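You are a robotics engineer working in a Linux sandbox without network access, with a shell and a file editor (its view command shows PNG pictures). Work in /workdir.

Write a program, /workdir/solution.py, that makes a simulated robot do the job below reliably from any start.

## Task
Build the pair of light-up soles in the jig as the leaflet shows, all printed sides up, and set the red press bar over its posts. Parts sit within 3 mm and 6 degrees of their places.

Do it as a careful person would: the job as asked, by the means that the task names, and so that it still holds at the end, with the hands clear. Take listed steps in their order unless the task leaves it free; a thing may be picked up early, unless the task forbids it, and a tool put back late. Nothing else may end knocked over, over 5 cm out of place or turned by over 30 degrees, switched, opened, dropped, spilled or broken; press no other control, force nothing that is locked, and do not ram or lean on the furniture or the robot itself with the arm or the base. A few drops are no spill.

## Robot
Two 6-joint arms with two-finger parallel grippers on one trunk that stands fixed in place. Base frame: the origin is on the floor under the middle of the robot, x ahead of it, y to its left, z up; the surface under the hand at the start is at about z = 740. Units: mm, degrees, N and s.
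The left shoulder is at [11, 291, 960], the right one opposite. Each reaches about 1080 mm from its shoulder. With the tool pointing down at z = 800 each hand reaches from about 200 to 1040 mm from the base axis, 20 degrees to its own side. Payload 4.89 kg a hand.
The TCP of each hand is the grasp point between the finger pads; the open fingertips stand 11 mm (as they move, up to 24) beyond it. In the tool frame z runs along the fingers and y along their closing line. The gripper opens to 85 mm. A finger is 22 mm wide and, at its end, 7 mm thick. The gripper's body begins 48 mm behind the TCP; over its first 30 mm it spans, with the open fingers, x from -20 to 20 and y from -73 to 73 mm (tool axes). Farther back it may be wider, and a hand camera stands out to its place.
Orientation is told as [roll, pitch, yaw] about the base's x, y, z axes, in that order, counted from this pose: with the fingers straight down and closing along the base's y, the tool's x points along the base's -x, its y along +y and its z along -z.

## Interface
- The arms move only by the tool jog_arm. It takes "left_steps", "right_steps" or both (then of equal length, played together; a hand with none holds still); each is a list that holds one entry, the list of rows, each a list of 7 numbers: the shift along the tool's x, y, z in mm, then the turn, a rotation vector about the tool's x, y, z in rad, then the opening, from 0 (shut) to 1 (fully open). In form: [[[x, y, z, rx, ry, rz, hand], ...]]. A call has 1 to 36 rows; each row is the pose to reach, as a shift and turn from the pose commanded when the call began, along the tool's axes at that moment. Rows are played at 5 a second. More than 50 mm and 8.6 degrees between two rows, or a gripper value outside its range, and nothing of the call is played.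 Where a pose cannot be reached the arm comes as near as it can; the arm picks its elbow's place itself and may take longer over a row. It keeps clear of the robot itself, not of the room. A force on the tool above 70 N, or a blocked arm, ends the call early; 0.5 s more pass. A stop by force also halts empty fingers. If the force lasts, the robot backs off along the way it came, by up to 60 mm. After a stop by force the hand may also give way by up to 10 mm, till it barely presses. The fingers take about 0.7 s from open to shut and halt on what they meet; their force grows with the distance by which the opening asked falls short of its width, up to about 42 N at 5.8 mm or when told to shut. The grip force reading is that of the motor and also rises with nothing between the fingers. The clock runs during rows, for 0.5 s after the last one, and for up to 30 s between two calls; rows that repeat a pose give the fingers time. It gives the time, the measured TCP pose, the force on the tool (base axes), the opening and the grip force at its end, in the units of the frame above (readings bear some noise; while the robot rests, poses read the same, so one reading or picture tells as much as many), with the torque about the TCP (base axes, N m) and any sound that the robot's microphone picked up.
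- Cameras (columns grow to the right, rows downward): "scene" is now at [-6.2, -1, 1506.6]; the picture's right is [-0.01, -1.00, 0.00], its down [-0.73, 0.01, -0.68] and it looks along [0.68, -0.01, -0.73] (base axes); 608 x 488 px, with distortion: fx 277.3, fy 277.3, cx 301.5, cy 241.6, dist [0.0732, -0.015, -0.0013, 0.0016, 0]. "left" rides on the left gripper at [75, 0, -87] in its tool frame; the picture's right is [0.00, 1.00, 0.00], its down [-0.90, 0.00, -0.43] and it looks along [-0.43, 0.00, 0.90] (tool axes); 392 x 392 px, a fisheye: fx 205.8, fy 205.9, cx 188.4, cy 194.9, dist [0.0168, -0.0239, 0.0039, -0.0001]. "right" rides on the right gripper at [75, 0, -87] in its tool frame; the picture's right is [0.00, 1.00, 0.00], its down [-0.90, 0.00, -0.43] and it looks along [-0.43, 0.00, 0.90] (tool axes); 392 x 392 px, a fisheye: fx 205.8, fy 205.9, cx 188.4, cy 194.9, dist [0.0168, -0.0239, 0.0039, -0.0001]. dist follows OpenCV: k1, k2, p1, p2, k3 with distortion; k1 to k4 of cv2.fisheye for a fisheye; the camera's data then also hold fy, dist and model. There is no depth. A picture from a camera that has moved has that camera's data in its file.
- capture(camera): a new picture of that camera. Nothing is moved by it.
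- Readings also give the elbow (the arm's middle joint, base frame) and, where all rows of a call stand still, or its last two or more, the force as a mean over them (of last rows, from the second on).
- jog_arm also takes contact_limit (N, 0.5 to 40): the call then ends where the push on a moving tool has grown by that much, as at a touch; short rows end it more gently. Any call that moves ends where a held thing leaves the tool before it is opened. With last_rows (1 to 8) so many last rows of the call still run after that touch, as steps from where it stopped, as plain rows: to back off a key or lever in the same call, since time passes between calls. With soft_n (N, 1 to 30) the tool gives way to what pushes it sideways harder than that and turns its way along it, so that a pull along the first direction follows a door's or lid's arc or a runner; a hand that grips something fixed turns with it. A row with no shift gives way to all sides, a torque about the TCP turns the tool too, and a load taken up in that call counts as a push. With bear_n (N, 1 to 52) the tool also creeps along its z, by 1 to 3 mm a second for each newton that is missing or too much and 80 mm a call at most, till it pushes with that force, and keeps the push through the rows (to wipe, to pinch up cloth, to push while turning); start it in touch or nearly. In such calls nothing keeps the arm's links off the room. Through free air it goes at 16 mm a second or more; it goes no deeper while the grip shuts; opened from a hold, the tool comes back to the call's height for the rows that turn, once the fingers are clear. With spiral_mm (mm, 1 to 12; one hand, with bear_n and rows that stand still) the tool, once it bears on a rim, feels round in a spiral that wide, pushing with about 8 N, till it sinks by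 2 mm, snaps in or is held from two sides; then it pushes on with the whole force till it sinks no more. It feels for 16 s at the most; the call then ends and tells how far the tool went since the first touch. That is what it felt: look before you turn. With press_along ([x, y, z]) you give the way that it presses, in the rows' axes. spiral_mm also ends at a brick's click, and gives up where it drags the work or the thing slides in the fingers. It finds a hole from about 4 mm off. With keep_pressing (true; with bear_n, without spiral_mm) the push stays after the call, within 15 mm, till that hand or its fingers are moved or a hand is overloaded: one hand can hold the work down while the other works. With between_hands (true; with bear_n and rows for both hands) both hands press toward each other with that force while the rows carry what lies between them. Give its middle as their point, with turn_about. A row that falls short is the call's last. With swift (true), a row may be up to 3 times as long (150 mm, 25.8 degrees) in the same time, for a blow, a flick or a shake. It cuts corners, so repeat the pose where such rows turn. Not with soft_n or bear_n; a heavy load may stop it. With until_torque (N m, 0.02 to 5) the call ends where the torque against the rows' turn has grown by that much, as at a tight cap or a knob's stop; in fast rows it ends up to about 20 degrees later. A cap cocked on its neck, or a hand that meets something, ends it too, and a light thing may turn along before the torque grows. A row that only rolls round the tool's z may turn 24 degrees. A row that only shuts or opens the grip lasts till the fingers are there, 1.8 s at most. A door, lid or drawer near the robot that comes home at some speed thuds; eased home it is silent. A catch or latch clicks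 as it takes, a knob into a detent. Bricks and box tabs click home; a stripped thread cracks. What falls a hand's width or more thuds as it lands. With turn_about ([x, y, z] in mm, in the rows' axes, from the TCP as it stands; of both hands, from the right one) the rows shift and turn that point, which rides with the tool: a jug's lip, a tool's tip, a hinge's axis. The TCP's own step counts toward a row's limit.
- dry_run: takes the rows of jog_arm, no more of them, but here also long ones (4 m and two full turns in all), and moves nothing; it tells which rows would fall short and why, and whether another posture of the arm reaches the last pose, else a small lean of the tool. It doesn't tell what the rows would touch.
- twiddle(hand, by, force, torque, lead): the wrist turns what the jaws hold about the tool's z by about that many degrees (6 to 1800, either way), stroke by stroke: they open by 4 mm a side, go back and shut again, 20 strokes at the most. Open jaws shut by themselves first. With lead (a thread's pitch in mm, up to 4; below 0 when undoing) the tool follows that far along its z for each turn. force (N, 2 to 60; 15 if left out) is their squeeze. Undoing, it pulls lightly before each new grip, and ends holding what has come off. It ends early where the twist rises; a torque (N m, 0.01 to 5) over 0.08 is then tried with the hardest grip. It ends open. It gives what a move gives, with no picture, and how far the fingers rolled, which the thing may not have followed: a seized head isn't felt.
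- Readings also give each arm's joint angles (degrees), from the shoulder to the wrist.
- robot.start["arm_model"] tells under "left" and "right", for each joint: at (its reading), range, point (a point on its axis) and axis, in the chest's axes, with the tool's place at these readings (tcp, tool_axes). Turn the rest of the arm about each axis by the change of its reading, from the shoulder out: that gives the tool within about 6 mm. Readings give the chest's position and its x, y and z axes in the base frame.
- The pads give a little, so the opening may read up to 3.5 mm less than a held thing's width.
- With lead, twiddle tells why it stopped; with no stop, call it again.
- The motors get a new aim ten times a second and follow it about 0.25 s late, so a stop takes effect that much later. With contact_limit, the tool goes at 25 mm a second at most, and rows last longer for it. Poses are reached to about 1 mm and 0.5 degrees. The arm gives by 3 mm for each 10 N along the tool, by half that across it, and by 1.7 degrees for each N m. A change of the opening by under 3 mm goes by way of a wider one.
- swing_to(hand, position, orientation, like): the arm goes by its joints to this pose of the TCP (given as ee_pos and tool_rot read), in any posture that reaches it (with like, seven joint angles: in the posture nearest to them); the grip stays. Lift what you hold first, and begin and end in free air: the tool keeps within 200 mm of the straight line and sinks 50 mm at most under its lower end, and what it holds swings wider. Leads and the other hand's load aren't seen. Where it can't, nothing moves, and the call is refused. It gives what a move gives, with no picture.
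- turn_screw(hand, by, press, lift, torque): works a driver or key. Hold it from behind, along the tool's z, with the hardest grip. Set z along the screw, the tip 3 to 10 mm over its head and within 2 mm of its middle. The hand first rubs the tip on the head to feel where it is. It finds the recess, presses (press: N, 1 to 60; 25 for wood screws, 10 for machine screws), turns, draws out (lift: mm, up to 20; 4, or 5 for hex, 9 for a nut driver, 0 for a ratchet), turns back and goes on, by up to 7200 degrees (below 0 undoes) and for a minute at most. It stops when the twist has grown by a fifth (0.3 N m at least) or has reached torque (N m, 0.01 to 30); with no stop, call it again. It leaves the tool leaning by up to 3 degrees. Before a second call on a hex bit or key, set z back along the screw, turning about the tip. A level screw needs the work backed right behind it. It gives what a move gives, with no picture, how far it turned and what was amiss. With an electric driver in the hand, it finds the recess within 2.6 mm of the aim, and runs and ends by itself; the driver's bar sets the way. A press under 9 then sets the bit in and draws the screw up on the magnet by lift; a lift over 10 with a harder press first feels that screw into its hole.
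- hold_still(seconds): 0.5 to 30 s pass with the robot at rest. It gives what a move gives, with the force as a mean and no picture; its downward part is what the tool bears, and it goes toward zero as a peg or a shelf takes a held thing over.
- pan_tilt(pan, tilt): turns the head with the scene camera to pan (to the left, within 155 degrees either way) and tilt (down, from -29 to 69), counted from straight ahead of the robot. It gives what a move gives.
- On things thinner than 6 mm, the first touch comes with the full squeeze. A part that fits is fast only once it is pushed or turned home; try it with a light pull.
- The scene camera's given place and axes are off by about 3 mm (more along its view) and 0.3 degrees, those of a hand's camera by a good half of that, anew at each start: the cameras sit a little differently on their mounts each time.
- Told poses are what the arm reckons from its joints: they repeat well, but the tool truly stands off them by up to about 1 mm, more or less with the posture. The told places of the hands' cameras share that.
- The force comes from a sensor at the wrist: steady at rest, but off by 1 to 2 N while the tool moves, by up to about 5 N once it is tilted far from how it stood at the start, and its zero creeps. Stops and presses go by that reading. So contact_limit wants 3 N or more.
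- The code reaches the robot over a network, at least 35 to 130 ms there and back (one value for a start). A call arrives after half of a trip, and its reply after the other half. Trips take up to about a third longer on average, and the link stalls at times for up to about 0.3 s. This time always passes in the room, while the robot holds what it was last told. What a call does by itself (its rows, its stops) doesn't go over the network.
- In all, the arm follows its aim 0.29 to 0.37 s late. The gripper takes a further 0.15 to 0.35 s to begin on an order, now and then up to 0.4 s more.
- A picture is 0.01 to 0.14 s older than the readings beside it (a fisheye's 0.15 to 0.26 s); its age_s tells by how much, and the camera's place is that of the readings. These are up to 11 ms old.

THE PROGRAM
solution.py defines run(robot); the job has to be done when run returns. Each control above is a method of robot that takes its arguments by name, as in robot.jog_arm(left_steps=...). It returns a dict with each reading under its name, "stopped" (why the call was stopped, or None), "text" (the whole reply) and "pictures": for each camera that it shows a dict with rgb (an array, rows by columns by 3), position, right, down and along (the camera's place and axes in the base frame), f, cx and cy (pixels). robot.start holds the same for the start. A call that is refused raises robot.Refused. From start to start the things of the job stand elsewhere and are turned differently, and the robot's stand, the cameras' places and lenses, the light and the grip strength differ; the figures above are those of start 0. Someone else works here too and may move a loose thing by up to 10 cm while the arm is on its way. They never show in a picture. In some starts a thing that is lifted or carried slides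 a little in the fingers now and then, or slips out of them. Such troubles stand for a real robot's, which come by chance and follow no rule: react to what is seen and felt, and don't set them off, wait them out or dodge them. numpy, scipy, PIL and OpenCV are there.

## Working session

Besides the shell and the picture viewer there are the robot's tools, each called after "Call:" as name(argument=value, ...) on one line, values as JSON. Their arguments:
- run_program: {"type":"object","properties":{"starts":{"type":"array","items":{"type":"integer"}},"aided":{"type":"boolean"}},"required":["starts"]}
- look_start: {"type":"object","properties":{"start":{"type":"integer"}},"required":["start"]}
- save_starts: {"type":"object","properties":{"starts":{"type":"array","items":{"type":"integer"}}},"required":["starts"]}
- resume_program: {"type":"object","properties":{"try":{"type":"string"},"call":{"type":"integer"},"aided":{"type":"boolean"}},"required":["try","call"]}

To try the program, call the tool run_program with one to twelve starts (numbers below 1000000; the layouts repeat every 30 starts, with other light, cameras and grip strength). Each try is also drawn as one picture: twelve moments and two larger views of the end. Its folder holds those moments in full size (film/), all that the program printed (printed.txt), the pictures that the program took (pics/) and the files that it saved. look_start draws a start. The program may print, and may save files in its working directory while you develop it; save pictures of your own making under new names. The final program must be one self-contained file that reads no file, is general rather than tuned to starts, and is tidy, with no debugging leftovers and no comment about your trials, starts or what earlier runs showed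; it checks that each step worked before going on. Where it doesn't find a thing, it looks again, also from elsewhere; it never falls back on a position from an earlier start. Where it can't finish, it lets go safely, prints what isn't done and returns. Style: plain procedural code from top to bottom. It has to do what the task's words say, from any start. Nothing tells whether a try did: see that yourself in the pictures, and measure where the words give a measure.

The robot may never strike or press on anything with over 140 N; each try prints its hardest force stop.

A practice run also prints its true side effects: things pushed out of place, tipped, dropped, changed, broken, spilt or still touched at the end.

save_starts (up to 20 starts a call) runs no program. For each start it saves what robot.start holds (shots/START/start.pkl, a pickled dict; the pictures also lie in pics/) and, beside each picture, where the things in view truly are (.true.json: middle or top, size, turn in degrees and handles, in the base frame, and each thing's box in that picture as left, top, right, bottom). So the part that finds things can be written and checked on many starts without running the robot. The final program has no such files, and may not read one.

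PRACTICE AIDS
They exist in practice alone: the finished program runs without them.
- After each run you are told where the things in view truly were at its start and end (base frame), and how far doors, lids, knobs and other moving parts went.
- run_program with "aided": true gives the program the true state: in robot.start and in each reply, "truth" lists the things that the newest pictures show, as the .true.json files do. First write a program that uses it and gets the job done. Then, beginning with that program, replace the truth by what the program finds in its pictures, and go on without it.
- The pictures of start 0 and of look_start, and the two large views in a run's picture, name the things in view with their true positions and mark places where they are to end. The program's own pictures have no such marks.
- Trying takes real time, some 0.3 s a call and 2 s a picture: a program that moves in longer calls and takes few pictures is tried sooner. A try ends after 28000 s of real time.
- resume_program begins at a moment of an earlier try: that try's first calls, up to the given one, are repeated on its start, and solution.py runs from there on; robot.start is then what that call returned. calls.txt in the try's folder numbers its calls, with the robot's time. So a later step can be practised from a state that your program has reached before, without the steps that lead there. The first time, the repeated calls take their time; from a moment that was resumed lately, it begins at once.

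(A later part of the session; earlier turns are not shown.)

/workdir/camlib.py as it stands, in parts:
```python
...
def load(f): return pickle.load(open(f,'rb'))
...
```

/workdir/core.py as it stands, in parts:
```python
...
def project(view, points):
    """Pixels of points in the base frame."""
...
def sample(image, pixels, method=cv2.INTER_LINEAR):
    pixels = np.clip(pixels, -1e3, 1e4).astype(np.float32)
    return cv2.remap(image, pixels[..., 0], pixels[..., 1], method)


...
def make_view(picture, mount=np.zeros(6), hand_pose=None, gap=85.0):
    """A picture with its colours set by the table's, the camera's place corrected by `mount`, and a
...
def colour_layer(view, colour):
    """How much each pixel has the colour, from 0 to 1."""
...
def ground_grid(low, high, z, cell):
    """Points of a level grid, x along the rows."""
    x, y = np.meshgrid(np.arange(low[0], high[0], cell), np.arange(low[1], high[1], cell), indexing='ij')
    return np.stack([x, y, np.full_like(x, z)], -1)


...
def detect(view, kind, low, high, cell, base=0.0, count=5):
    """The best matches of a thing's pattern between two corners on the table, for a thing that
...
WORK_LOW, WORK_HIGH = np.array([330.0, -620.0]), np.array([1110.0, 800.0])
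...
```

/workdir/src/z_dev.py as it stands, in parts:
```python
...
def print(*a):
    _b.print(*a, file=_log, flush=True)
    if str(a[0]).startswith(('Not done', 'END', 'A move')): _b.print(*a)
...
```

Call:
run_program(starts=[420,421,422,423,424,425,426,427,428,429], aided=false)

```text
start 420: the program ran to its end; ended at 708 s after 381 calls; force stops 0; side effects: none; picture: runs/043_start420/film.png
truly, at the start (base frame, mm): left outsole middle [747.0, -147.0, 749.0], turned -100.0 degrees; light module middle [838.0, 73.0, 746.0], turned 161.0 degrees; arch support middle [765.0, -350.0, 746.0], turned -150.0 degrees; toe cushion middle [782.0, -6.0, 746.0], turned -85.0 degrees; left midsole middle [574.0, 403.0, 759.0], turned -109.0 degrees; left insole middle [639.0, -348.0, 758.0], turned -95.0 degrees; right outsole middle [767.0, 233.0, 749.0], turned -112.0 degrees; light module middle [769.0, 395.0, 746.0], turned -139.0 degrees; arch support middle [928.0, -232.0, 746.0], turned 124.0 degrees; toe cushion middle [942.0, -307.0, 746.0], turned -72.0 degrees; right midsole middle [644.0, -255.0, 759.0], turned -92.0 degrees; right insole middle [602.0, 492.0, 758.0], turned -106.0 degrees; press bar middle [699.0, -503.0, 752.0], turned -34.0 degrees; wooden rest middle [639.0, -301.0, 748.0], turned -93.0 degrees; wooden rest middle [585.0, 448.0, 748.0], turned -108.0 degrees
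truly, at the end (base frame, mm): left outsole middle [666.0, 103.0, 757.0], turned -90.0 degrees; left insole middle [665.0, 102.0, 766.0], turned -90.0 degrees; right outsole middle [666.0, -2.0, 757.0], turned -90.0 degrees; right insole middle [665.0, -2.0, 766.0], turned -90.0 degrees; press bar middle [620.0, 49.0, 780.0], turned 90.0 degrees; wooden rest middle [585.0, 448.0, 748.0], turned -108.0 degrees; wooden rest middle [639.0, -301.0, 748.0], turned -93.0 degrees
Both soles are built and the press bar is on.

start 421: the program ran to its end; ended at 602 s after 350 calls; force stops 0; side effects: none; picture: runs/043_start421/film.png
truly, at the start (base frame, mm): left outsole middle [654.0, -45.0, 749.0], turned -74.0 degrees; light module middle [494.0, 234.0, 746.0], turned 177.0 degrees; arch support middle [732.0, -183.0, 746.0], turned 91.0 degrees; toe cushion middle [883.0, -123.0, 746.0], turned -37.0 degrees; left midsole middle [532.0, 480.0, 759.0], turned -99.0 degrees; left insole middle [593.0, -263.0, 758.0], turned -87.0 degrees; right outsole middle [705.0, 353.0, 749.0], turned -99.0 degrees; light module middle [692.0, 441.0, 746.0], turned 42.0 degrees; arch support middle [759.0, -236.0, 746.0], turned 75.0 degrees; toe cushion middle [936.0, -237.0, 746.0], turned -54.0 degrees; right midsole middle [585.0, -171.0, 759.0], turned -84.0 degrees; right insole middle [545.0, 572.0, 758.0], turned -96.0 degrees; press bar middle [684.0, -387.0, 752.0], turned -164.0 degrees; wooden rest middle [586.0, -217.0, 748.0], turned -85.0 degrees
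truly, at the end (base frame, mm): left outsole middle [615.0, 203.0, 757.0], turned -90.0 degrees; left insole middle [614.0, 203.0, 766.0], turned -90.0 degrees; right outsole middle [615.0, 97.0, 757.0], turned -90.0 degrees; right insole middle [615.0, 97.0, 766.0], turned -90.0 degrees; press bar middle [570.0, 149.0, 780.0], turned -90.0 degrees; wooden rest middle [536.0, 526.0, 748.0], turned -98.0 degrees
Both soles are built and the press bar is on.

start 422: the program ran to its end; ended at 635 s after 363 calls; force stops 0; side effects: none; picture: runs/043_start422/film.png
truly, at the start (base frame, mm): left outsole middle [608.0, -70.0, 749.0], turned -96.0 degrees; light module middle [438.0, 491.0, 746.0], turned -94.0 degrees; arch support middle [796.0, -63.0, 746.0], turned 107.0 degrees; toe cushion middle [756.0, -163.0, 746.0], turned -14.0 degrees; left midsole middle [728.0, 308.0, 759.0], turned -81.0 degrees; left insole middle [611.0, -293.0, 758.0], turned -87.0 degrees; right outsole middle [417.0, 220.0, 749.0], turned -93.0 degrees; light module middle [730.0, 51.0, 746.0], turned 86.0 degrees; arch support middle [734.0, 135.0, 746.0], turned -62.0 degrees; toe cushion middle [802.0, -257.0, 746.0], turned -123.0 degrees; right midsole middle [605.0, -200.0, 759.0], turned -84.0 degrees; right insole middle [711.0, 399.0, 758.0], turned -78.0 degrees; press bar middle [563.0, -377.0, 752.0], turned -178.0 degrees; wooden rest middle [605.0, -247.0, 748.0], turned -86.0 degrees
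truly, at the end (base frame, mm): left outsole middle [616.0, 152.0, 757.0], turned -90.0 degrees; left insole middle [615.0, 152.0, 766.0], turned -90.0 degrees; right outsole middle [615.0, 47.0, 757.0], turned -90.0 degrees; right insole middle [615.0, 47.0, 766.0], turned -89.0 degrees; press bar middle [571.0, 99.0, 780.0], turned -90.0 degrees; wooden rest middle [717.0, 353.0, 748.0], turned -79.0 degrees
Both soles are built and the press bar is on.

start 423: the program ran to its end; ended at 660 s after 364 calls; force stops 0; side effects: none; picture: runs/043_start423/film.png
truly, at the start (base frame, mm): left outsole middle [556.0, -99.0, 749.0], turned -90.0 degrees; light module middle [794.0, 212.0, 746.0], turned -88.0 degrees; arch support middle [735.0, 94.0, 746.0], turned 21.0 degrees; toe cushion middle [827.0, -303.0, 746.0], turned -17.0 degrees; left midsole middle [660.0, 454.0, 759.0], turned -60.0 degrees; left insole middle [549.0, -302.0, 758.0], turned -85.0 degrees; right outsole middle [585.0, 306.0, 749.0], turned 106.0 degrees; light module middle [726.0, 289.0, 746.0], turned -100.0 degrees; arch support middle [798.0, 106.0, 746.0], turned -1.0 degrees; toe cushion middle [520.0, -422.0, 746.0], turned 142.0 degrees; right midsole middle [538.0, -210.0, 759.0], turned -82.0 degrees; right insole middle [611.0, 533.0, 758.0], turned -57.0 degrees; press bar middle [759.0, -97.0, 752.0], turned 91.0 degrees; wooden rest middle [540.0, -256.0, 748.0], turned -83.0 degrees
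truly, at the end (base frame, mm): left outsole middle [615.0, 153.0, 757.0], turned -89.0 degrees; left midsole middle [615.0, 152.0, 760.0], turned -90.0 degrees; left insole middle [616.0, 153.0, 766.0], turned -89.0 degrees; right outsole middle [616.0, 47.0, 757.0], turned -90.0 degrees; light module middle [561.0, 152.0, 758.0], turned -89.0 degrees; arch support middle [604.0, 152.0, 758.0], turned 90.0 degrees; toe cushion middle [655.0, 152.0, 758.0], turned 158.0 degrees; right insole middle [615.0, 48.0, 766.0], turned -90.0 degrees; press bar middle [571.0, 99.0, 780.0], turned 90.0 degrees; wooden rest middle [633.0, 492.0, 748.0], turned -58.0 degrees; wooden rest middle [540.0, -256.0, 748.0], turned -83.0 degrees
Both soles are built and the press bar is on.

start 424: the program ran to its end; ended at 695 s after 359 calls; force stops 0; side effects: none; picture: runs/043_start424/film.png
truly, at the start (base frame, mm): left outsole middle [660.0, 25.0, 749.0], turned 94.0 degrees; light module middle [851.0, 360.0, 746.0], turned 66.0 degrees; arch support middle [835.0, -14.0, 746.0], turned -147.0 degrees; toe cushion middle [926.0, -105.0, 746.0], turned 85.0 degrees; left midsole middle [633.0, 549.0, 759.0], turned -91.0 degrees; left insole middle [666.0, -192.0, 758.0], turned -72.0 degrees; right outsole middle [531.0, 394.0, 749.0], turned -114.0 degrees; light module middle [884.0, 562.0, 746.0], turned -18.0 degrees; arch support middle [878.0, 143.0, 746.0], turned -9.0 degrees; toe cushion middle [628.0, -381.0, 746.0], turned 4.0 degrees; right midsole middle [634.0, -104.0, 759.0], turned -69.0 degrees; right insole middle [632.0, 642.0, 758.0], turned -88.0 degrees; press bar middle [640.0, -297.0, 752.0], turned 1.0 degrees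; wooden rest middle [647.0, -149.0, 748.0], turned -70.0 degrees
truly, at the end (base frame, mm): left outsole middle [716.0, 252.0, 757.0], turned -90.0 degrees; left insole middle [716.0, 252.0, 766.0], turned -90.0 degrees; right outsole middle [716.0, 147.0, 757.0], turned -90.0 degrees; right insole middle [715.0, 147.0, 766.0], turned -91.0 degrees; press bar middle [671.0, 199.0, 780.0], turned 90.0 degrees; wooden rest middle [630.0, 596.0, 748.0], turned -89.0 degrees
Both soles are built and the press bar is on.

start 425: the program ran to its end; ended at 738 s after 392 calls; force stops 0; side effects: none; picture: runs/043_start425/film.png
truly, at the start (base frame, mm): left outsole middle [645.0, -123.0, 749.0], turned -103.0 degrees; light module middle [919.0, 366.0, 746.0], turned 23.0 degrees; arch support middle [773.0, -221.0, 746.0], turned 108.0 degrees; toe cushion middle [846.0, -61.0, 746.0], turned 3.0 degrees; left midsole middle [617.0, 386.0, 759.0], turned -94.0 degrees; left insole middle [616.0, -352.0, 758.0], turned -81.0 degrees; right outsole middle [570.0, 252.0, 749.0], turned 95.0 degrees; light module middle [788.0, 316.0, 746.0], turned -11.0 degrees; arch support middle [783.0, -100.0, 746.0], turned 130.0 degrees; toe cushion middle [839.0, -330.0, 746.0], turned 111.0 degrees; right midsole middle [599.0, -260.0, 759.0], turned -78.0 degrees; right insole middle [621.0, 479.0, 758.0], turned -91.0 degrees; press bar middle [724.0, -513.0, 752.0], turned -26.0 degrees; wooden rest middle [605.0, -307.0, 748.0], turned -79.0 degrees; wooden rest middle [616.0, 432.0, 748.0], turned -92.0 degrees
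truly, at the end (base frame, mm): left outsole middle [716.0, 103.0, 757.0], turned -90.0 degrees; left insole middle [715.0, 103.0, 766.0], turned -90.0 degrees; right outsole middle [716.0, -2.0, 757.0], turned -90.0 degrees; right insole middle [716.0, -3.0, 766.0], turned -90.0 degrees; press bar middle [671.0, 49.0, 780.0], turned 90.0 degrees; wooden rest middle [616.0, 432.0, 748.0], turned -92.0 degrees; wooden rest middle [605.0, -306.0, 748.0], turned -79.0 degrees
Both soles are built and the press bar is on.

start 426: the program ran to its end; ended at 622 s after 341 calls; force stops 0; side effects: none; picture: runs/043_start426/film.png
truly, at the start (base frame, mm): left outsole middle [597.0, 18.0, 749.0], turned -98.0 degrees; light module middle [680.0, 371.0, 746.0], turned -115.0 degrees; arch support middle [738.0, 24.0, 746.0], turned -53.0 degrees; toe cushion middle [836.0, -72.0, 746.0], turned -176.0 degrees; left midsole middle [487.0, 501.0, 759.0], turned -80.0 degrees; left insole middle [569.0, -195.0, 758.0], turned -102.0 degrees; right outsole middle [462.0, 360.0, 749.0], turned 103.0 degrees; light module middle [643.0, 613.0, 746.0], turned 148.0 degrees; arch support middle [746.0, -202.0, 746.0], turned 124.0 degrees; toe cushion middle [824.0, -215.0, 746.0], turned 60.0 degrees; right midsole middle [586.0, -104.0, 759.0], turned -99.0 degrees; right insole middle [468.0, 592.0, 758.0], turned -77.0 degrees; press bar middle [665.0, -344.0, 752.0], turned 28.0 degrees; wooden rest middle [574.0, -149.0, 748.0], turned -101.0 degrees; wooden rest middle [474.0, 546.0, 748.0], turned -78.0 degrees; leaflet middle [949.0, 181.0, 873.0], turned -90.0 degrees
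truly, at the end (base frame, mm): left outsole middle [616.0, 252.0, 757.0], turned -90.0 degrees; left insole middle [615.0, 252.0, 766.0], turned -90.0 degrees; right outsole middle [615.0, 147.0, 757.0], turned -90.0 degrees; right insole middle [615.0, 148.0, 766.0], turned -90.0 degrees; press bar middle [570.0, 199.0, 780.0], turned 90.0 degrees; wooden rest middle [474.0, 545.0, 748.0], turned -78.0 degrees; green last middle [620.0, -870.0, 773.0], turned -102.0 degrees
Both soles are built and the press bar is on.

start 427: the program ran to its end; ended at 613 s after 343 calls; force stops 0; side effects: none; picture: runs/043_start427/film.png
truly, at the start (base frame, mm): left outsole middle [613.0, -114.0, 749.0], turned -110.0 degrees; light module middle [925.0, 420.0, 746.0], turned 139.0 degrees; arch support middle [811.0, -36.0, 746.0], turned -49.0 degrees; toe cushion middle [870.0, -179.0, 746.0], turned -83.0 degrees; left midsole middle [680.0, 441.0, 759.0], turned -68.0 degrees; left insole middle [572.0, -337.0, 758.0], turned -84.0 degrees; right outsole middle [745.0, 274.0, 749.0], turned -93.0 degrees; light module middle [784.0, 116.0, 746.0], turned 28.0 degrees; arch support middle [834.0, -94.0, 746.0], turned -13.0 degrees; toe cushion middle [849.0, 132.0, 746.0], turned 11.0 degrees; right midsole middle [560.0, -244.0, 759.0], turned -81.0 degrees; right insole middle [643.0, 526.0, 758.0], turned -65.0 degrees; press bar middle [690.0, -438.0, 752.0], turned 178.0 degrees; wooden rest middle [563.0, -291.0, 748.0], turned -83.0 degrees; wooden rest middle [659.0, 482.0, 748.0], turned -66.0 degrees; leaflet middle [1008.0, 122.0, 873.0], turned -92.0 degrees
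truly, at the end (base frame, mm): left outsole middle [666.0, 152.0, 757.0], turned -90.0 degrees; left insole middle [665.0, 152.0, 766.0], turned -90.0 degrees; right outsole middle [665.0, 47.0, 757.0], turned -90.0 degrees; right insole middle [665.0, 48.0, 766.0], turned -90.0 degrees; press bar middle [620.0, 99.0, 780.0], turned -90.0 degrees; wooden rest middle [659.0, 482.0, 748.0], turned -66.0 degrees; wooden rest middle [563.0, -291.0, 748.0], turned -83.0 degrees
Both soles are built and the press bar is on.

start 428: the program ran to its end; ended at 701 s after 396 calls; force stops 0; side effects: none; picture: runs/043_start428/film.png
truly, at the start (base frame, mm): left outsole middle [550.0, -77.0, 749.0], turned -108.0 degrees; light module middle [735.0, 278.0, 746.0], turned 39.0 degrees; arch support middle [495.0, 62.0, 746.0], turned -150.0 degrees; toe cushion middle [719.0, -132.0, 746.0], turned -37.0 degrees; left midsole middle [560.0, 435.0, 759.0], turned -106.0 degrees; left insole middle [543.0, -292.0, 758.0], turned -85.0 degrees; right outsole middle [529.0, 268.0, 749.0], turned -82.0 degrees; light module middle [676.0, 264.0, 746.0], turned 161.0 degrees; arch support middle [782.0, -308.0, 746.0], turned 86.0 degrees; toe cushion middle [621.0, -455.0, 746.0], turned 125.0 degrees; right midsole middle [533.0, -200.0, 759.0], turned -82.0 degrees; right insole middle [583.0, 525.0, 758.0], turned -103.0 degrees; press bar middle [640.0, -390.0, 752.0], turned 0.0 degrees; wooden rest middle [535.0, -246.0, 748.0], turned -84.0 degrees; leaflet middle [926.0, 29.0, 873.0], turned -95.0 degrees; wooden rest middle [569.0, 481.0, 748.0], turned -104.0 degrees
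truly, at the end (base frame, mm): left outsole middle [616.0, 153.0, 757.0], turned -90.0 degrees; left insole middle [615.0, 153.0, 766.0], turned -90.0 degrees; right outsole middle [616.0, 47.0, 757.0], turned -90.0 degrees; right insole middle [615.0, 48.0, 766.0], turned -90.0 degrees; press bar middle [570.0, 99.0, 780.0], turned 90.0 degrees; wooden rest middle [569.0, 481.0, 748.0], turned -104.0 degrees; wooden rest middle [535.0, -246.0, 748.0], turned -84.0 degrees
Both soles are built and the press bar is on.

start 429: the program ran to its end; ended at 591 s after 344 calls; force stops 0; side effects: none; picture: runs/043_start429/film.png
truly, at the start (base frame, mm): left outsole middle [551.0, -27.0, 749.0], turned -118.0 degrees; light module middle [873.0, 461.0, 746.0], turned -61.0 degrees; arch support middle [775.0, -175.0, 746.0], turned -41.0 degrees; toe cushion middle [953.0, -190.0, 746.0], turned 47.0 degrees; left midsole middle [683.0, 510.0, 759.0], turned -75.0 degrees; left insole middle [597.0, -268.0, 758.0], turned -108.0 degrees; right outsole middle [736.0, 364.0, 749.0], turned 108.0 degrees; light module middle [815.0, 247.0, 746.0], turned 99.0 degrees; arch support middle [876.0, -166.0, 746.0], turned 61.0 degrees; toe cushion middle [801.0, -234.0, 746.0], turned 163.0 degrees; right midsole middle [623.0, -179.0, 759.0], turned -105.0 degrees; right insole middle [657.0, 599.0, 758.0], turned -72.0 degrees; press bar middle [651.0, -385.0, 752.0], turned -14.0 degrees; wooden rest middle [607.0, -223.0, 748.0], turned -106.0 degrees
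truly, at the end (base frame, mm): left outsole middle [666.0, 203.0, 757.0], turned -90.0 degrees; left insole middle [665.0, 203.0, 766.0], turned -90.0 degrees; right outsole middle [665.0, 97.0, 757.0], turned -90.0 degrees; right insole middle [665.0, 97.0, 766.0], turned -90.0 degrees; press bar middle [620.0, 150.0, 780.0], turned 90.0 degrees; wooden rest middle [667.0, 554.0, 748.0], turned -73.0 degrees
Both soles are built and the press bar is on.
```

```bash
cd /workdir; for s in 420 421 422 423 424 425 426 427 428 429; do echo -n "$s: "; grep hold_still runs/043_start$s/calls.txt | tail -n +2 | tr '\n' ';'; echo; done; python3 hidden.py 043 666,50 615,150 615,100 615,100 716,200 716,50 615,200 665,100 616,100 665,150
```

```text
420: 272 490.1 s hold_still;
421: 
422: 314 549.2 s hold_still;330 575.8 s hold_still;
423: 
424: 
425: 39 75.5 s hold_still;
426: 214 397.4 s hold_still;
427: 
428: 39 74.0 s hold_still;
429: 
```

View /workdir/v/hidden.png

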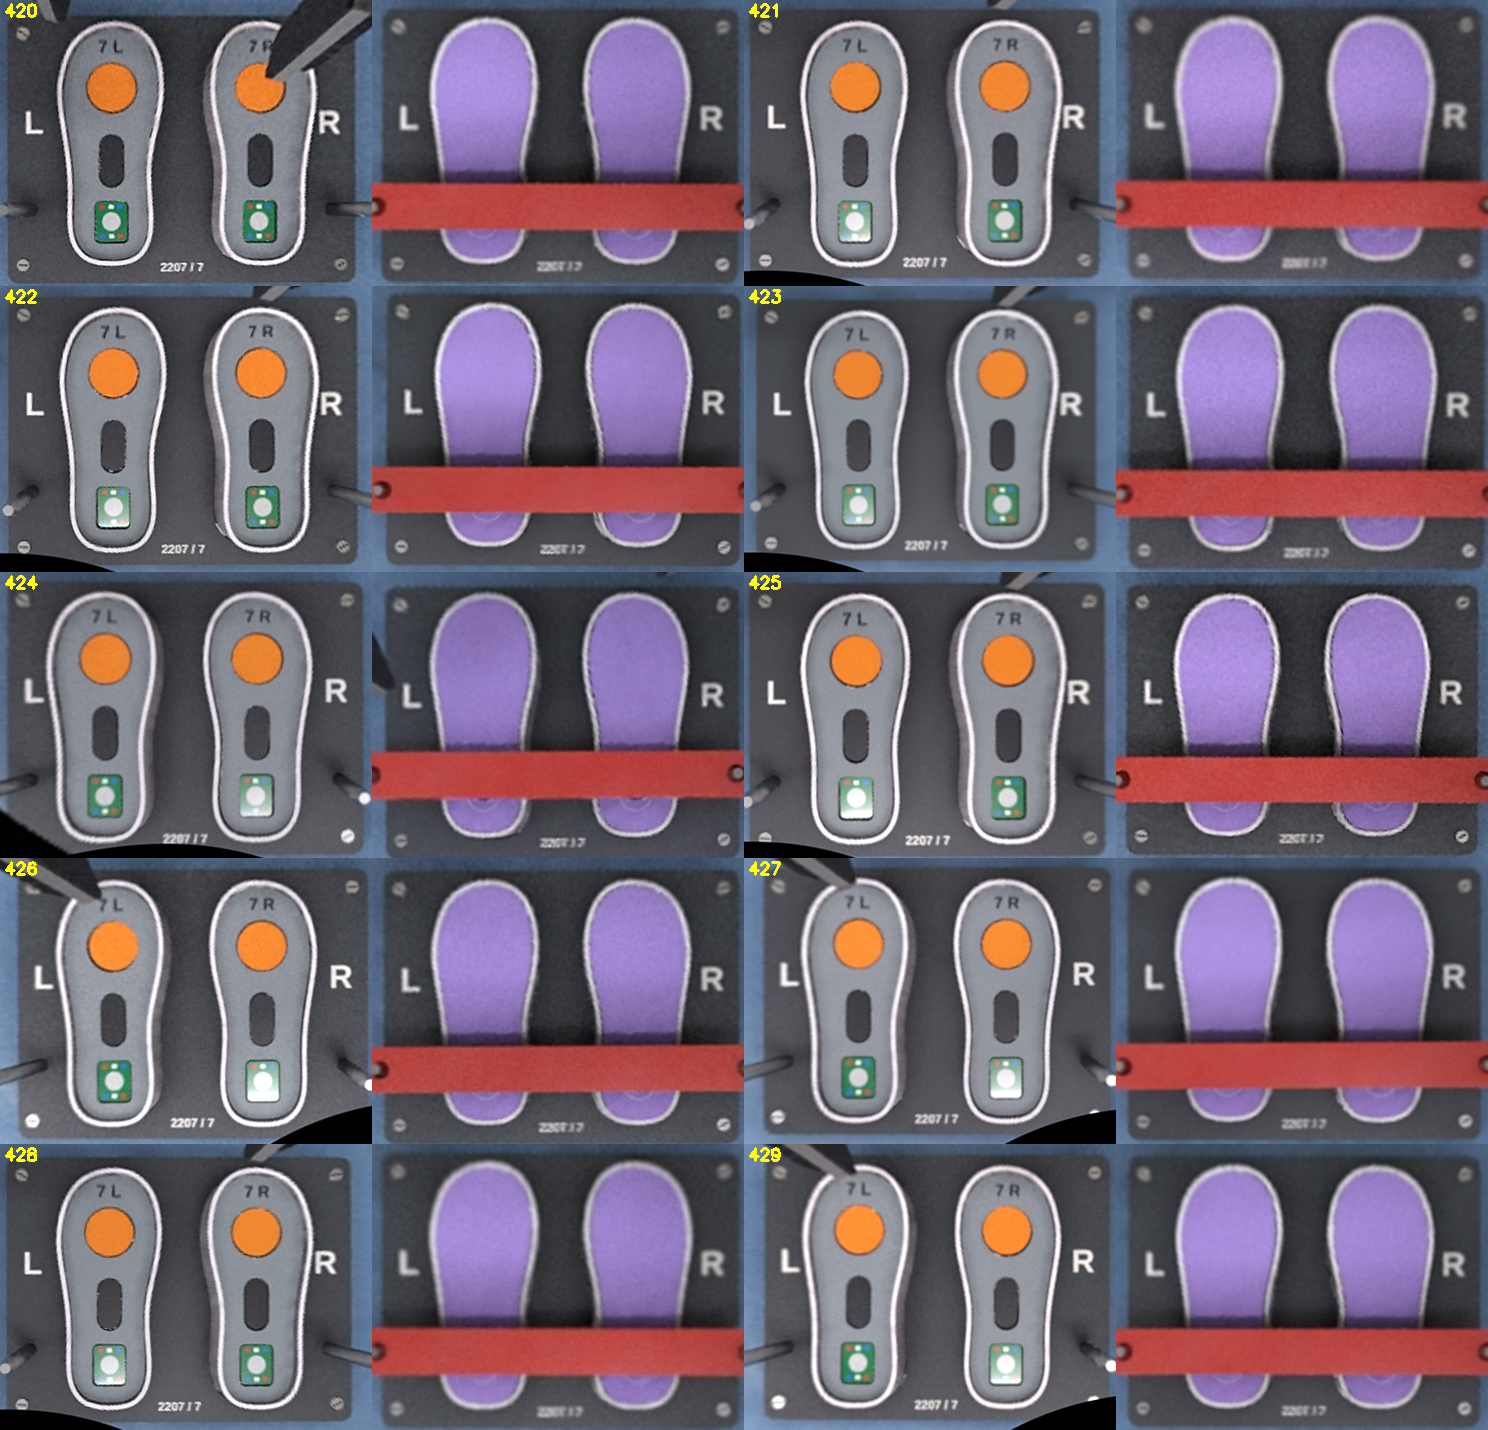

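Call:
run_program(starts=[430,431,432,433,434,435,436,437,438,439], aided=false)

```text
start 430: the program ran to its end; ended at 606 s after 336 calls; force stops 0; side effects: none; picture: runs/044_start430/film.png
truly, at the start (base frame, mm): left outsole middle [628.0, -24.0, 749.0], turned -102.0 degrees; light module middle [803.0, 448.0, 746.0], turned 150.0 degrees; arch support middle [758.0, 62.0, 746.0], turned -136.0 degrees; toe cushion middle [808.0, -52.0, 746.0], turned -35.0 degrees; left midsole middle [563.0, 492.0, 759.0], turned -96.0 degrees; left insole middle [606.0, -247.0, 758.0], turned -96.0 degrees; right outsole middle [671.0, 345.0, 749.0], turned -98.0 degrees; light module middle [748.0, 259.0, 746.0], turned 82.0 degrees; arch support middle [818.0, -236.0, 746.0], turned 66.0 degrees; toe cushion middle [779.0, -185.0, 746.0], turned -16.0 degrees; right midsole middle [613.0, -154.0, 759.0], turned -93.0 degrees; right insole middle [570.0, 585.0, 758.0], turned -93.0 degrees; press bar middle [465.0, -382.0, 752.0], turned -27.0 degrees; wooden rest middle [607.0, -200.0, 748.0], turned -94.0 degrees; leaflet middle [961.0, 177.0, 873.0], turned -90.0 degrees; wooden rest middle [563.0, 538.0, 748.0], turned -94.0 degrees
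truly, at the end (base frame, mm): left outsole middle [616.0, 202.0, 757.0], turned -90.0 degrees; left insole middle [615.0, 202.0, 766.0], turned -90.0 degrees; right outsole middle [616.0, 97.0, 757.0], turned -90.0 degrees; right insole middle [615.0, 97.0, 766.0], turned -89.0 degrees; press bar middle [570.0, 150.0, 780.0], turned 90.0 degrees; wooden rest middle [563.0, 538.0, 748.0], turned -94.0 degrees
Both soles are built and the press bar is on.

start 431: the program ran to its end; ended at 601 s after 334 calls; force stops 0; side effects: none; picture: runs/044_start431/film.png
truly, at the start (base frame, mm): left outsole middle [619.0, -68.0, 749.0], turned -104.0 degrees; light module middle [879.0, 570.0, 746.0], turned -93.0 degrees; arch support middle [917.0, -286.0, 746.0], turned 10.0 degrees; toe cushion middle [791.0, 37.0, 746.0], turned -126.0 degrees; left midsole middle [580.0, 498.0, 759.0], turned -81.0 degrees; left insole middle [579.0, -290.0, 758.0], turned -82.0 degrees; right outsole middle [639.0, 344.0, 749.0], turned -85.0 degrees; light module middle [794.0, 142.0, 746.0], turned 99.0 degrees; arch support middle [778.0, -30.0, 746.0], turned 156.0 degrees; toe cushion middle [737.0, -455.0, 746.0], turned 24.0 degrees; right midsole middle [564.0, -198.0, 759.0], turned -79.0 degrees; right insole middle [563.0, 589.0, 758.0], turned -78.0 degrees; press bar middle [773.0, -372.0, 752.0], turned 1.0 degrees; wooden rest middle [568.0, -244.0, 748.0], turned -81.0 degrees
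truly, at the end (base frame, mm): left outsole middle [665.0, 203.0, 757.0], turned -90.0 degrees; left insole middle [664.0, 203.0, 766.0], turned -90.0 degrees; right outsole middle [666.0, 97.0, 757.0], turned -90.0 degrees; right insole middle [665.0, 97.0, 766.0], turned -90.0 degrees; press bar middle [620.0, 149.0, 780.0], turned 90.0 degrees; wooden rest middle [569.0, 543.0, 748.0], turned -79.0 degrees; wooden rest middle [568.0, -244.0, 748.0], turned -81.0 degrees
Both soles are built and the press bar is on.

start 432: the program ran to its end; ended at 684 s after 382 calls; force stops 0; side effects: none; picture: runs/044_start432/film.png
truly, at the start (base frame, mm): left outsole middle [675.0, 67.0, 749.0], turned -109.0 degrees; light module middle [605.0, 691.0, 746.0], turned -86.0 degrees; arch support middle [929.0, 87.0, 746.0], turned -123.0 degrees; toe cushion middle [872.0, -74.0, 746.0], turned -56.0 degrees; left midsole middle [742.0, 559.0, 759.0], turned -96.0 degrees; left insole middle [738.0, -165.0, 758.0], turned -96.0 degrees; right outsole middle [711.0, 428.0, 749.0], turned -99.0 degrees; light module middle [850.0, 295.0, 746.0], turned 136.0 degrees; arch support middle [917.0, 267.0, 746.0], turned 86.0 degrees; toe cushion middle [1000.0, 9.0, 746.0], turned 80.0 degrees; right midsole middle [745.0, -72.0, 759.0], turned -93.0 degrees; right insole middle [748.0, 651.0, 758.0], turned -93.0 degrees; press bar middle [709.0, -263.0, 752.0], turned 170.0 degrees; wooden rest middle [738.0, -118.0, 748.0], turned -94.0 degrees
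truly, at the end (base frame, mm): left outsole middle [716.0, 302.0, 757.0], turned -90.0 degrees; left insole middle [715.0, 302.0, 766.0], turned -90.0 degrees; right outsole middle [716.0, 197.0, 757.0], turned -90.0 degrees; right insole middle [716.0, 197.0, 766.0], turned -90.0 degrees; press bar middle [670.0, 249.0, 780.0], turned -90.0 degrees; wooden rest middle [742.0, 605.0, 748.0], turned -94.0 degrees
Both soles are built and the press bar is on.

start 433: the program ran to its end; ended at 633 s after 348 calls; force stops 0; side effects: none; picture: runs/044_start433/film.png
truly, at the start (base frame, mm): left outsole middle [689.0, -21.0, 749.0], turned 111.0 degrees; light module middle [784.0, 555.0, 746.0], turned 134.0 degrees; arch support middle [842.0, -204.0, 746.0], turned 111.0 degrees; toe cushion middle [760.0, -404.0, 746.0], turned 76.0 degrees; left midsole middle [582.0, 459.0, 759.0], turned -93.0 degrees; left insole middle [591.0, -250.0, 758.0], turned -90.0 degrees; right outsole middle [521.0, 335.0, 749.0], turned -102.0 degrees; light module middle [695.0, 304.0, 746.0], turned -100.0 degrees; arch support middle [844.0, -80.0, 746.0], turned -54.0 degrees; toe cushion middle [727.0, -204.0, 746.0], turned 91.0 degrees; right midsole middle [588.0, -157.0, 759.0], turned -87.0 degrees; right insole middle [584.0, 552.0, 758.0], turned -90.0 degrees; press bar middle [577.0, -334.0, 752.0], turned -3.0 degrees; wooden rest middle [587.0, -203.0, 748.0], turned -88.0 degrees
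truly, at the end (base frame, mm): left outsole middle [616.0, 203.0, 757.0], turned -90.0 degrees; left insole middle [615.0, 202.0, 766.0], turned -90.0 degrees; right outsole middle [615.0, 98.0, 757.0], turned -90.0 degrees; right insole middle [615.0, 97.0, 766.0], turned -90.0 degrees; press bar middle [569.0, 149.0, 780.0], turned 90.0 degrees; wooden rest middle [580.0, 505.0, 748.0], turned -91.0 degrees
Both soles are built and the press bar is on.

start 434: the program ran to its end; ended at 603 s after 335 calls; force stops 0; side effects: none; picture: runs/044_start434/film.png
truly, at the start (base frame, mm): left outsole middle [587.0, -66.0, 749.0], turned -95.0 degrees; light module middle [670.0, 282.0, 746.0], turned -134.0 degrees; arch support middle [816.0, 77.0, 746.0], turned -122.0 degrees; toe cushion middle [763.0, -152.0, 746.0], turned -61.0 degrees; left midsole middle [791.0, 317.0, 759.0], turned -90.0 degrees; left insole middle [614.0, -286.0, 758.0], turned -107.0 degrees; right outsole middle [577.0, 593.0, 749.0], turned 115.0 degrees; light module middle [853.0, 10.0, 746.0], turned 35.0 degrees; arch support middle [865.0, -189.0, 746.0], turned 64.0 degrees; toe cushion middle [837.0, -305.0, 746.0], turned -136.0 degrees; right midsole middle [639.0, -197.0, 759.0], turned -104.0 degrees; right insole middle [790.0, 410.0, 758.0], turned -87.0 degrees; press bar middle [772.0, -422.0, 752.0], turned 157.0 degrees; wooden rest middle [624.0, -241.0, 748.0], turned -105.0 degrees; wooden rest middle [787.0, 363.0, 748.0], turned -89.0 degrees
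truly, at the end (base frame, mm): left outsole middle [665.0, 152.0, 757.0], turned -90.0 degrees; left insole middle [665.0, 153.0, 766.0], turned -90.0 degrees; right outsole middle [665.0, 47.0, 757.0], turned -90.0 degrees; right insole middle [665.0, 47.0, 766.0], turned -89.0 degrees; press bar middle [620.0, 100.0, 780.0], turned -90.0 degrees
Both soles are built and the press bar is on.

start 435: the program ran to its end; ended at 740 s after 404 calls; force stops 0; side effects: none; picture: runs/044_start435/film.png
truly, at the start (base frame, mm): left outsole middle [695.0, -86.0, 749.0], turned -103.0 degrees; light module middle [823.0, 397.0, 746.0], turned -94.0 degrees; arch support middle [867.0, -109.0, 746.0], turned 146.0 degrees; toe cushion middle [972.0, -253.0, 746.0], turned -25.0 degrees; left midsole middle [692.0, 432.0, 759.0], turned -66.0 degrees; left insole middle [725.0, -308.0, 758.0], turned -61.0 degrees; right outsole middle [661.0, 284.0, 749.0], turned -84.0 degrees; light module middle [788.0, 241.0, 746.0], turned 91.0 degrees; arch support middle [897.0, 57.0, 746.0], turned -5.0 degrees; toe cushion middle [988.0, -376.0, 746.0], turned 64.0 degrees; right midsole middle [678.0, -228.0, 759.0], turned -58.0 degrees; right insole middle [652.0, 516.0, 758.0], turned -63.0 degrees; press bar middle [715.0, -468.0, 752.0], turned -23.0 degrees; wooden rest middle [699.0, -269.0, 748.0], turned -59.0 degrees
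truly, at the end (base frame, mm): left outsole middle [765.0, 152.0, 757.0], turned -90.0 degrees; left insole middle [765.0, 152.0, 766.0], turned -90.0 degrees; right outsole middle [765.0, 47.0, 757.0], turned -90.0 degrees; right insole middle [765.0, 47.0, 766.0], turned -90.0 degrees; press bar middle [720.0, 100.0, 780.0], turned 90.0 degrees; wooden rest middle [669.0, 473.0, 748.0], turned -65.0 degrees
Both soles are built and the press bar is on.

start 436: the program ran to its end; ended at 14 s after 11 calls; force stops 0; side effects: none; picture: runs/044_start436/film.png
truly, at the start (base frame, mm): left outsole middle [579.0, 33.0, 749.0], turned -96.0 degrees; light module middle [792.0, 272.0, 746.0], turned -75.0 degrees; arch support middle [790.0, -81.0, 746.0], turned 110.0 degrees; toe cushion middle [787.0, 132.0, 746.0], turned -146.0 degrees; left midsole middle [567.0, 507.0, 759.0], turned -116.0 degrees; left insole middle [532.0, -183.0, 758.0], turned -110.0 degrees; right outsole middle [813.0, 490.0, 749.0], turned 1.0 degrees; light module middle [857.0, 347.0, 746.0], turned -140.0 degrees; arch support middle [707.0, -210.0, 746.0], turned -130.0 degrees; toe cushion middle [989.0, -101.0, 746.0], turned -1.0 degrees; right midsole middle [561.0, -95.0, 759.0], turned -107.0 degrees; right insole middle [605.0, 592.0, 758.0], turned -113.0 degrees; press bar middle [579.0, -358.0, 752.0], turned -28.0 degrees; wooden rest middle [544.0, -138.0, 748.0], turned -108.0 degrees; wooden rest middle [584.0, 551.0, 748.0], turned -114.0 degrees
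truly, at the end (base frame, mm): left outsole middle [579.0, 33.0, 749.0], turned -96.0 degrees; light module middle [792.0, 272.0, 746.0], turned -75.0 degrees; arch support middle [790.0, -81.0, 746.0], turned 110.0 degrees; toe cushion middle [787.0, 132.0, 746.0], turned -146.0 degrees; left midsole middle [567.0, 507.0, 759.0], turned -116.0 degrees; left insole middle [532.0, -183.0, 758.0], turned -110.0 degrees; right outsole middle [813.0, 490.0, 749.0], turned 1.0 degrees; light module middle [857.0, 347.0, 746.0], turned -140.0 degrees; arch support middle [707.0, -210.0, 746.0], turned -130.0 degrees; toe cushion middle [989.0, -101.0, 746.0], turned -1.0 degrees; right midsole middle [561.0, -95.0, 759.0], turned -107.0 degrees; right insole middle [605.0, 592.0, 758.0], turned -113.0 degrees; press bar middle [579.0, -358.0, 752.0], turned -28.0 degrees; wooden rest middle [584.0, 551.0, 748.0], turned -114.0 degrees
The jig was not found.
Not done: left outsole, right outsole, left light module, right light module, left arch support, right arch support, left toe cushion, right toe cushion, left midsole, right midsole, left insole, right insole, press bar

start 437: the program ran to its end; ended at 677 s after 379 calls; force stops 0; side effects: none; picture: runs/044_start437/film.png
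truly, at the start (base frame, mm): left outsole middle [476.0, 6.0, 749.0], turned 63.0 degrees; light module middle [443.0, 345.0, 746.0], turned -154.0 degrees; arch support middle [740.0, 111.0, 746.0], turned 176.0 degrees; toe cushion middle [682.0, -104.0, 746.0], turned 129.0 degrees; left midsole middle [507.0, 517.0, 759.0], turned -123.0 degrees; left insole middle [537.0, -231.0, 758.0], turned -78.0 degrees; right outsole middle [707.0, 376.0, 749.0], turned -93.0 degrees; light module middle [898.0, 527.0, 746.0], turned -96.0 degrees; arch support middle [785.0, 168.0, 746.0], turned 149.0 degrees; toe cushion middle [930.0, -48.0, 746.0], turned -84.0 degrees; right midsole middle [515.0, -141.0, 759.0], turned -75.0 degrees; right insole middle [556.0, 596.0, 758.0], turned -120.0 degrees; press bar middle [772.0, -297.0, 752.0], turned 2.0 degrees; wooden rest middle [523.0, -186.0, 748.0], turned -76.0 degrees; leaflet middle [955.0, 222.0, 873.0], turned -91.0 degrees; wooden rest middle [529.0, 558.0, 748.0], turned -121.0 degrees
truly, at the end (base frame, mm): left outsole middle [615.0, 252.0, 757.0], turned -90.0 degrees; left insole middle [615.0, 252.0, 766.0], turned -90.0 degrees; right outsole middle [616.0, 147.0, 757.0], turned -90.0 degrees; right insole middle [615.0, 147.0, 766.0], turned -89.0 degrees; press bar middle [571.0, 200.0, 780.0], turned 90.0 degrees; wooden rest middle [529.0, 558.0, 748.0], turned -121.0 degrees; green last middle [620.0, -870.0, 773.0], turned -102.0 degrees
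Both soles are built and the press bar is on.

start 438: the program ran to its end; ended at 691 s after 383 calls; force stops 0; side effects: none; picture: runs/044_start438/film.png
truly, at the start (base frame, mm): left outsole middle [552.0, -110.0, 749.0], turned -89.0 degrees; light module middle [764.0, 205.0, 746.0], turned -104.0 degrees; arch support middle [748.0, -69.0, 746.0], turned -177.0 degrees; toe cushion middle [745.0, -157.0, 746.0], turned 21.0 degrees; left midsole middle [608.0, 274.0, 759.0], turned -88.0 degrees; left insole middle [566.0, -297.0, 758.0], turned -92.0 degrees; right outsole middle [757.0, 68.0, 749.0], turned -173.0 degrees; light module middle [750.0, 266.0, 746.0], turned -81.0 degrees; arch support middle [620.0, -450.0, 746.0], turned -129.0 degrees; toe cushion middle [869.0, -217.0, 746.0], turned 136.0 degrees; right midsole middle [567.0, -204.0, 759.0], turned -89.0 degrees; right insole middle [602.0, 367.0, 758.0], turned -85.0 degrees; press bar middle [710.0, -381.0, 752.0], turned -3.0 degrees; wooden rest middle [563.0, -251.0, 748.0], turned -91.0 degrees; wooden rest middle [602.0, 320.0, 748.0], turned -86.0 degrees
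truly, at the end (base frame, mm): left outsole middle [615.0, 152.0, 757.0], turned -90.0 degrees; left insole middle [614.0, 153.0, 766.0], turned -90.0 degrees; right outsole middle [616.0, 48.0, 757.0], turned -90.0 degrees; right insole middle [615.0, 48.0, 766.0], turned -90.0 degrees; press bar middle [571.0, 99.0, 780.0], turned 90.0 degrees; wooden rest middle [602.0, 320.0, 748.0], turned -86.0 degrees; wooden rest middle [563.0, -250.0, 748.0], turned -91.0 degrees
Both soles are built and the press bar is on.

start 439: the program ran to its end; ended at 641 s after 361 calls; force stops 0; side effects: none; picture: runs/044_start439/film.png
truly, at the start (base frame, mm): left outsole middle [595.0, -35.0, 749.0], turned 73.0 degrees; light module middle [739.0, 180.0, 746.0], turned 132.0 degrees; arch support middle [718.0, -306.0, 746.0], turned -101.0 degrees; toe cushion middle [819.0, 219.0, 746.0], turned 100.0 degrees; left midsole middle [635.0, 509.0, 759.0], turned -120.0 degrees; left insole middle [579.0, -252.0, 758.0], turned -96.0 degrees; right outsole middle [681.0, 366.0, 749.0], turned -78.0 degrees; light module middle [739.0, 268.0, 746.0], turned 40.0 degrees; arch support middle [792.0, -6.0, 746.0], turned -86.0 degrees; toe cushion middle [707.0, -145.0, 746.0], turned 144.0 degrees; right midsole middle [586.0, -159.0, 759.0], turned -93.0 degrees; right insole middle [680.0, 591.0, 758.0], turned -117.0 degrees; press bar middle [644.0, -396.0, 752.0], turned 3.0 degrees; wooden rest middle [580.0, -205.0, 748.0], turned -94.0 degrees; wooden rest middle [655.0, 551.0, 748.0], turned -119.0 degrees
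truly, at the end (base frame, mm): left outsole middle [616.0, 203.0, 757.0], turned -91.0 degrees; left insole middle [615.0, 203.0, 766.0], turned -91.0 degrees; right outsole middle [616.0, 97.0, 757.0], turned -90.0 degrees; right insole middle [615.0, 98.0, 766.0], turned -90.0 degrees; press bar middle [570.0, 150.0, 780.0], turned 90.0 degrees; wooden rest middle [655.0, 551.0, 748.0], turned -119.0 degrees
Both soles are built and the press bar is on.
```

```bash
cd /workdir; for s in 430 431 432 433 434 435 437 438 439; do echo -n "$s: "; grep hold_still runs/044_start$s/calls.txt | tail -n +2 | tr '\n' ';'; echo; done; ls runs/044_start436/pics; mkdir -p keep436 && cp runs/044_start436/pics/* keep436/; cat > t_436.py <<'E'
import json, glob, numpy as np, cv2
from PIL import Image
from core import *
np.set_printoptions(precision=2, suppress=True)
rows=[]
for j in sorted(glob.glob('keep436/*scene.json'))[1:]:
    m=json.load(open(j)); m['rgb']=np.array(Image.open(j.replace('json','png')).convert('RGB')); m.setdefault('model','pinhole')
    v=make_view(m)
    print(j, m['f'], detect(v,'jig',WORK_LOW,WORK_HIGH,4.0,count=2))
    g=ground_grid((500,0),(830,400),750,1.0); px=project(v,g)
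    L=[sample(m['rgb'].astype(np.float32),px),sample(v['image'],px)]+[np.dstack([sample(colour_layer(v,c),px)*255]*3) for c in ('dark','pale')]
    rows.append(np.hstack([l[::-1,::-1] for l in L]))
cv2.imwrite('v/m.png',np.vstack(rows[:2]).clip(0,255).astype(np.uint8)[...,::-1])
E
python3 t_436.py
```

```text
430: 
431: 
432: 
433: 
434: 
435: 326 604.8 s hold_still;
437: 
438: 154 275.5 s hold_still;199 362.8 s hold_still;357 644.0 s hold_still;
439: 
000_left.json
000_left.png
000_right.json
000_right.png
000_scene.json
000_scene.png
006_scene.json
006_scene.png
009_scene.json
009_scene.png
012_scene.json
012_scene.png
keep436/006_scene.json 274.9 [(0.3677041232585907, array([370.2, -47.8, 740. ,   1. ,   0. ,   0. ])), (0.3636558949947357, array([ 370.2, -171.8,  740. ,    1. ,    0. ,    0. ]))]
keep436/009_scene.json 274.9 [(0.36641570925712585, array([370.2, -47.8, 740. ,   1. ,   0. ,   0. ])), (0.36124855279922485, array([ 370.2, -171.8,  740. ,    1. ,    0. ,    0. ]))]
keep436/012_scene.json 274.9 [(0.3686334788799286, array([370.2, -51.8, 740. ,   1. ,   0. ,   0. ])), (0.36262863874435425, array([ 370.2, -167.8,  740. ,    1. ,    0. ,    0. ]))]
```

View /workdir/v/m.png

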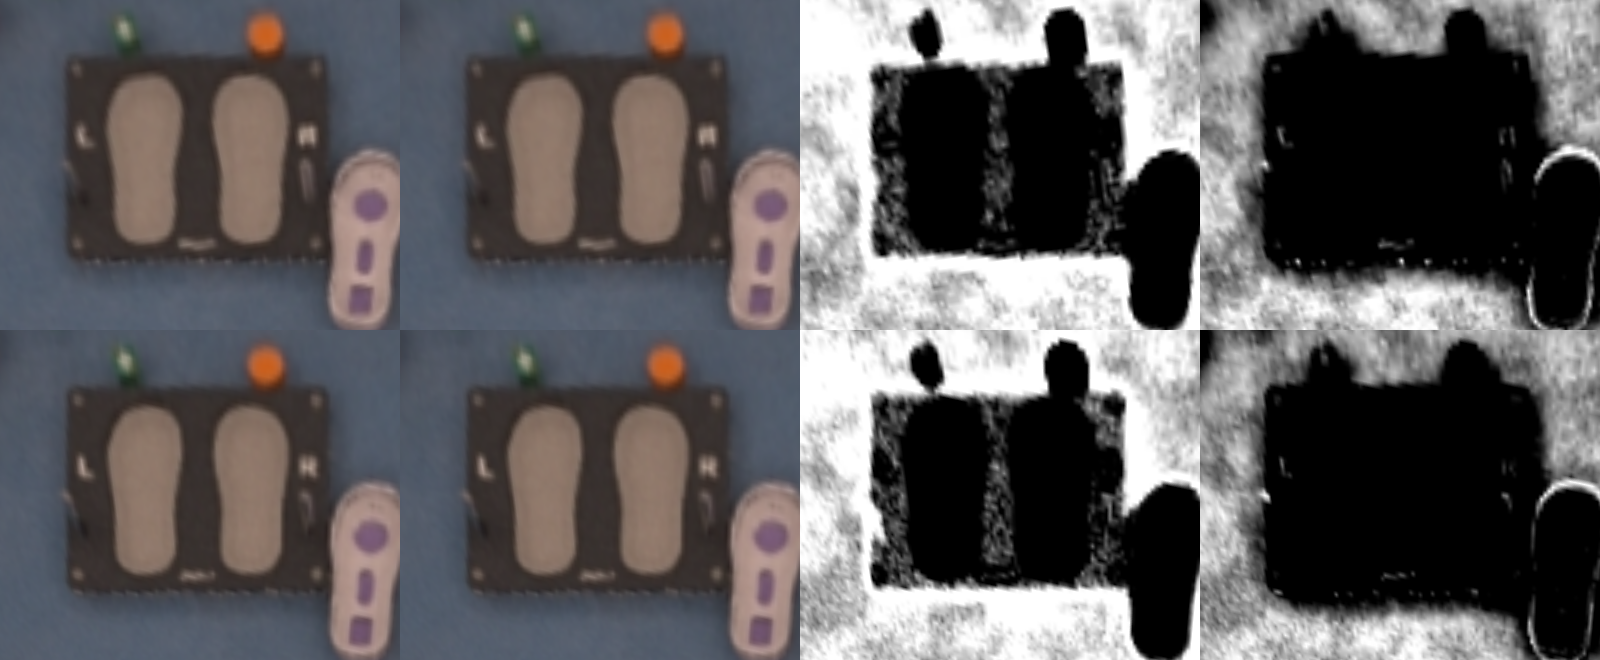

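```bash
cd /workdir && ls shots | tr '\n' ' '; ls shots/0 shots/0/pics 2>/dev/null | tr '\n' ' '
```

```text
0 1 10 11 12 13 14 15 16 17 18 19 2 20 21 22 23 24 25 26 27 28 29 3 30 31 32 33 34 35 36 37 38 39 4 5 6 7 8 9 shots/0: pics start.pkl  shots/0/pics: 000_left.json 000_left.png 000_left.true.json 000_right.json 000_right.png 000_right.true.json 000_scene.json 000_scene.png 000_scene.true.json 
```

Call:
save_starts(starts=[436,1001,1002,1003,1004,1005,1006,1007,1008,1009,1010,1011,1012,1013,1014,1015,1016,1017,1018,1019])

```text
shots/436: start.pkl, pics/000_scene.true.json, pics/000_right.true.json, pics/000_left.true.json
shots/1001: start.pkl, pics/000_scene.true.json, pics/000_right.true.json, pics/000_left.true.json
shots/1002: start.pkl, pics/000_scene.true.json, pics/000_right.true.json, pics/000_left.true.json
shots/1003: start.pkl, pics/000_scene.true.json, pics/000_right.true.json, pics/000_left.true.json
shots/1004: start.pkl, pics/000_scene.true.json, pics/000_right.true.json, pics/000_left.true.json
shots/1005: start.pkl, pics/000_scene.true.json, pics/000_right.true.json, pics/000_left.true.json
shots/1006: start.pkl, pics/000_scene.true.json, pics/000_right.true.json, pics/000_left.true.json
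shots/1007: start.pkl, pics/000_scene.true.json, pics/000_right.true.json, pics/000_left.true.json
shots/1008: start.pkl, pics/000_scene.true.json, pics/000_right.true.json, pics/000_left.true.json
shots/1009: start.pkl, pics/000_scene.true.json, pics/000_right.true.json, pics/000_left.true.json
shots/1010: start.pkl, pics/000_scene.true.json, pics/000_right.true.json, pics/000_left.true.json
shots/1011: start.pkl, pics/000_scene.true.json, pics/000_right.true.json, pics/000_left.true.json
shots/1012: start.pkl, pics/000_scene.true.json, pics/000_right.true.json, pics/000_left.true.json
shots/1013: start.pkl, pics/000_scene.true.json, pics/000_right.true.json, pics/000_left.true.json
shots/1014: start.pkl, pics/000_scene.true.json, pics/000_right.true.json, pics/000_left.true.json
shots/1015: start.pkl, pics/000_scene.true.json, pics/000_right.true.json, pics/000_left.true.json
shots/1016: start.pkl, pics/000_scene.true.json, pics/000_right.true.json, pics/000_left.true.json
shots/1017: start.pkl, pics/000_scene.true.json, pics/000_right.true.json, pics/000_left.true.json
shots/1018: start.pkl, pics/000_scene.true.json, pics/000_right.true.json, pics/000_left.true.json
shots/1019: start.pkl, pics/000_scene.true.json, pics/000_right.true.json, pics/000_left.true.json
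```

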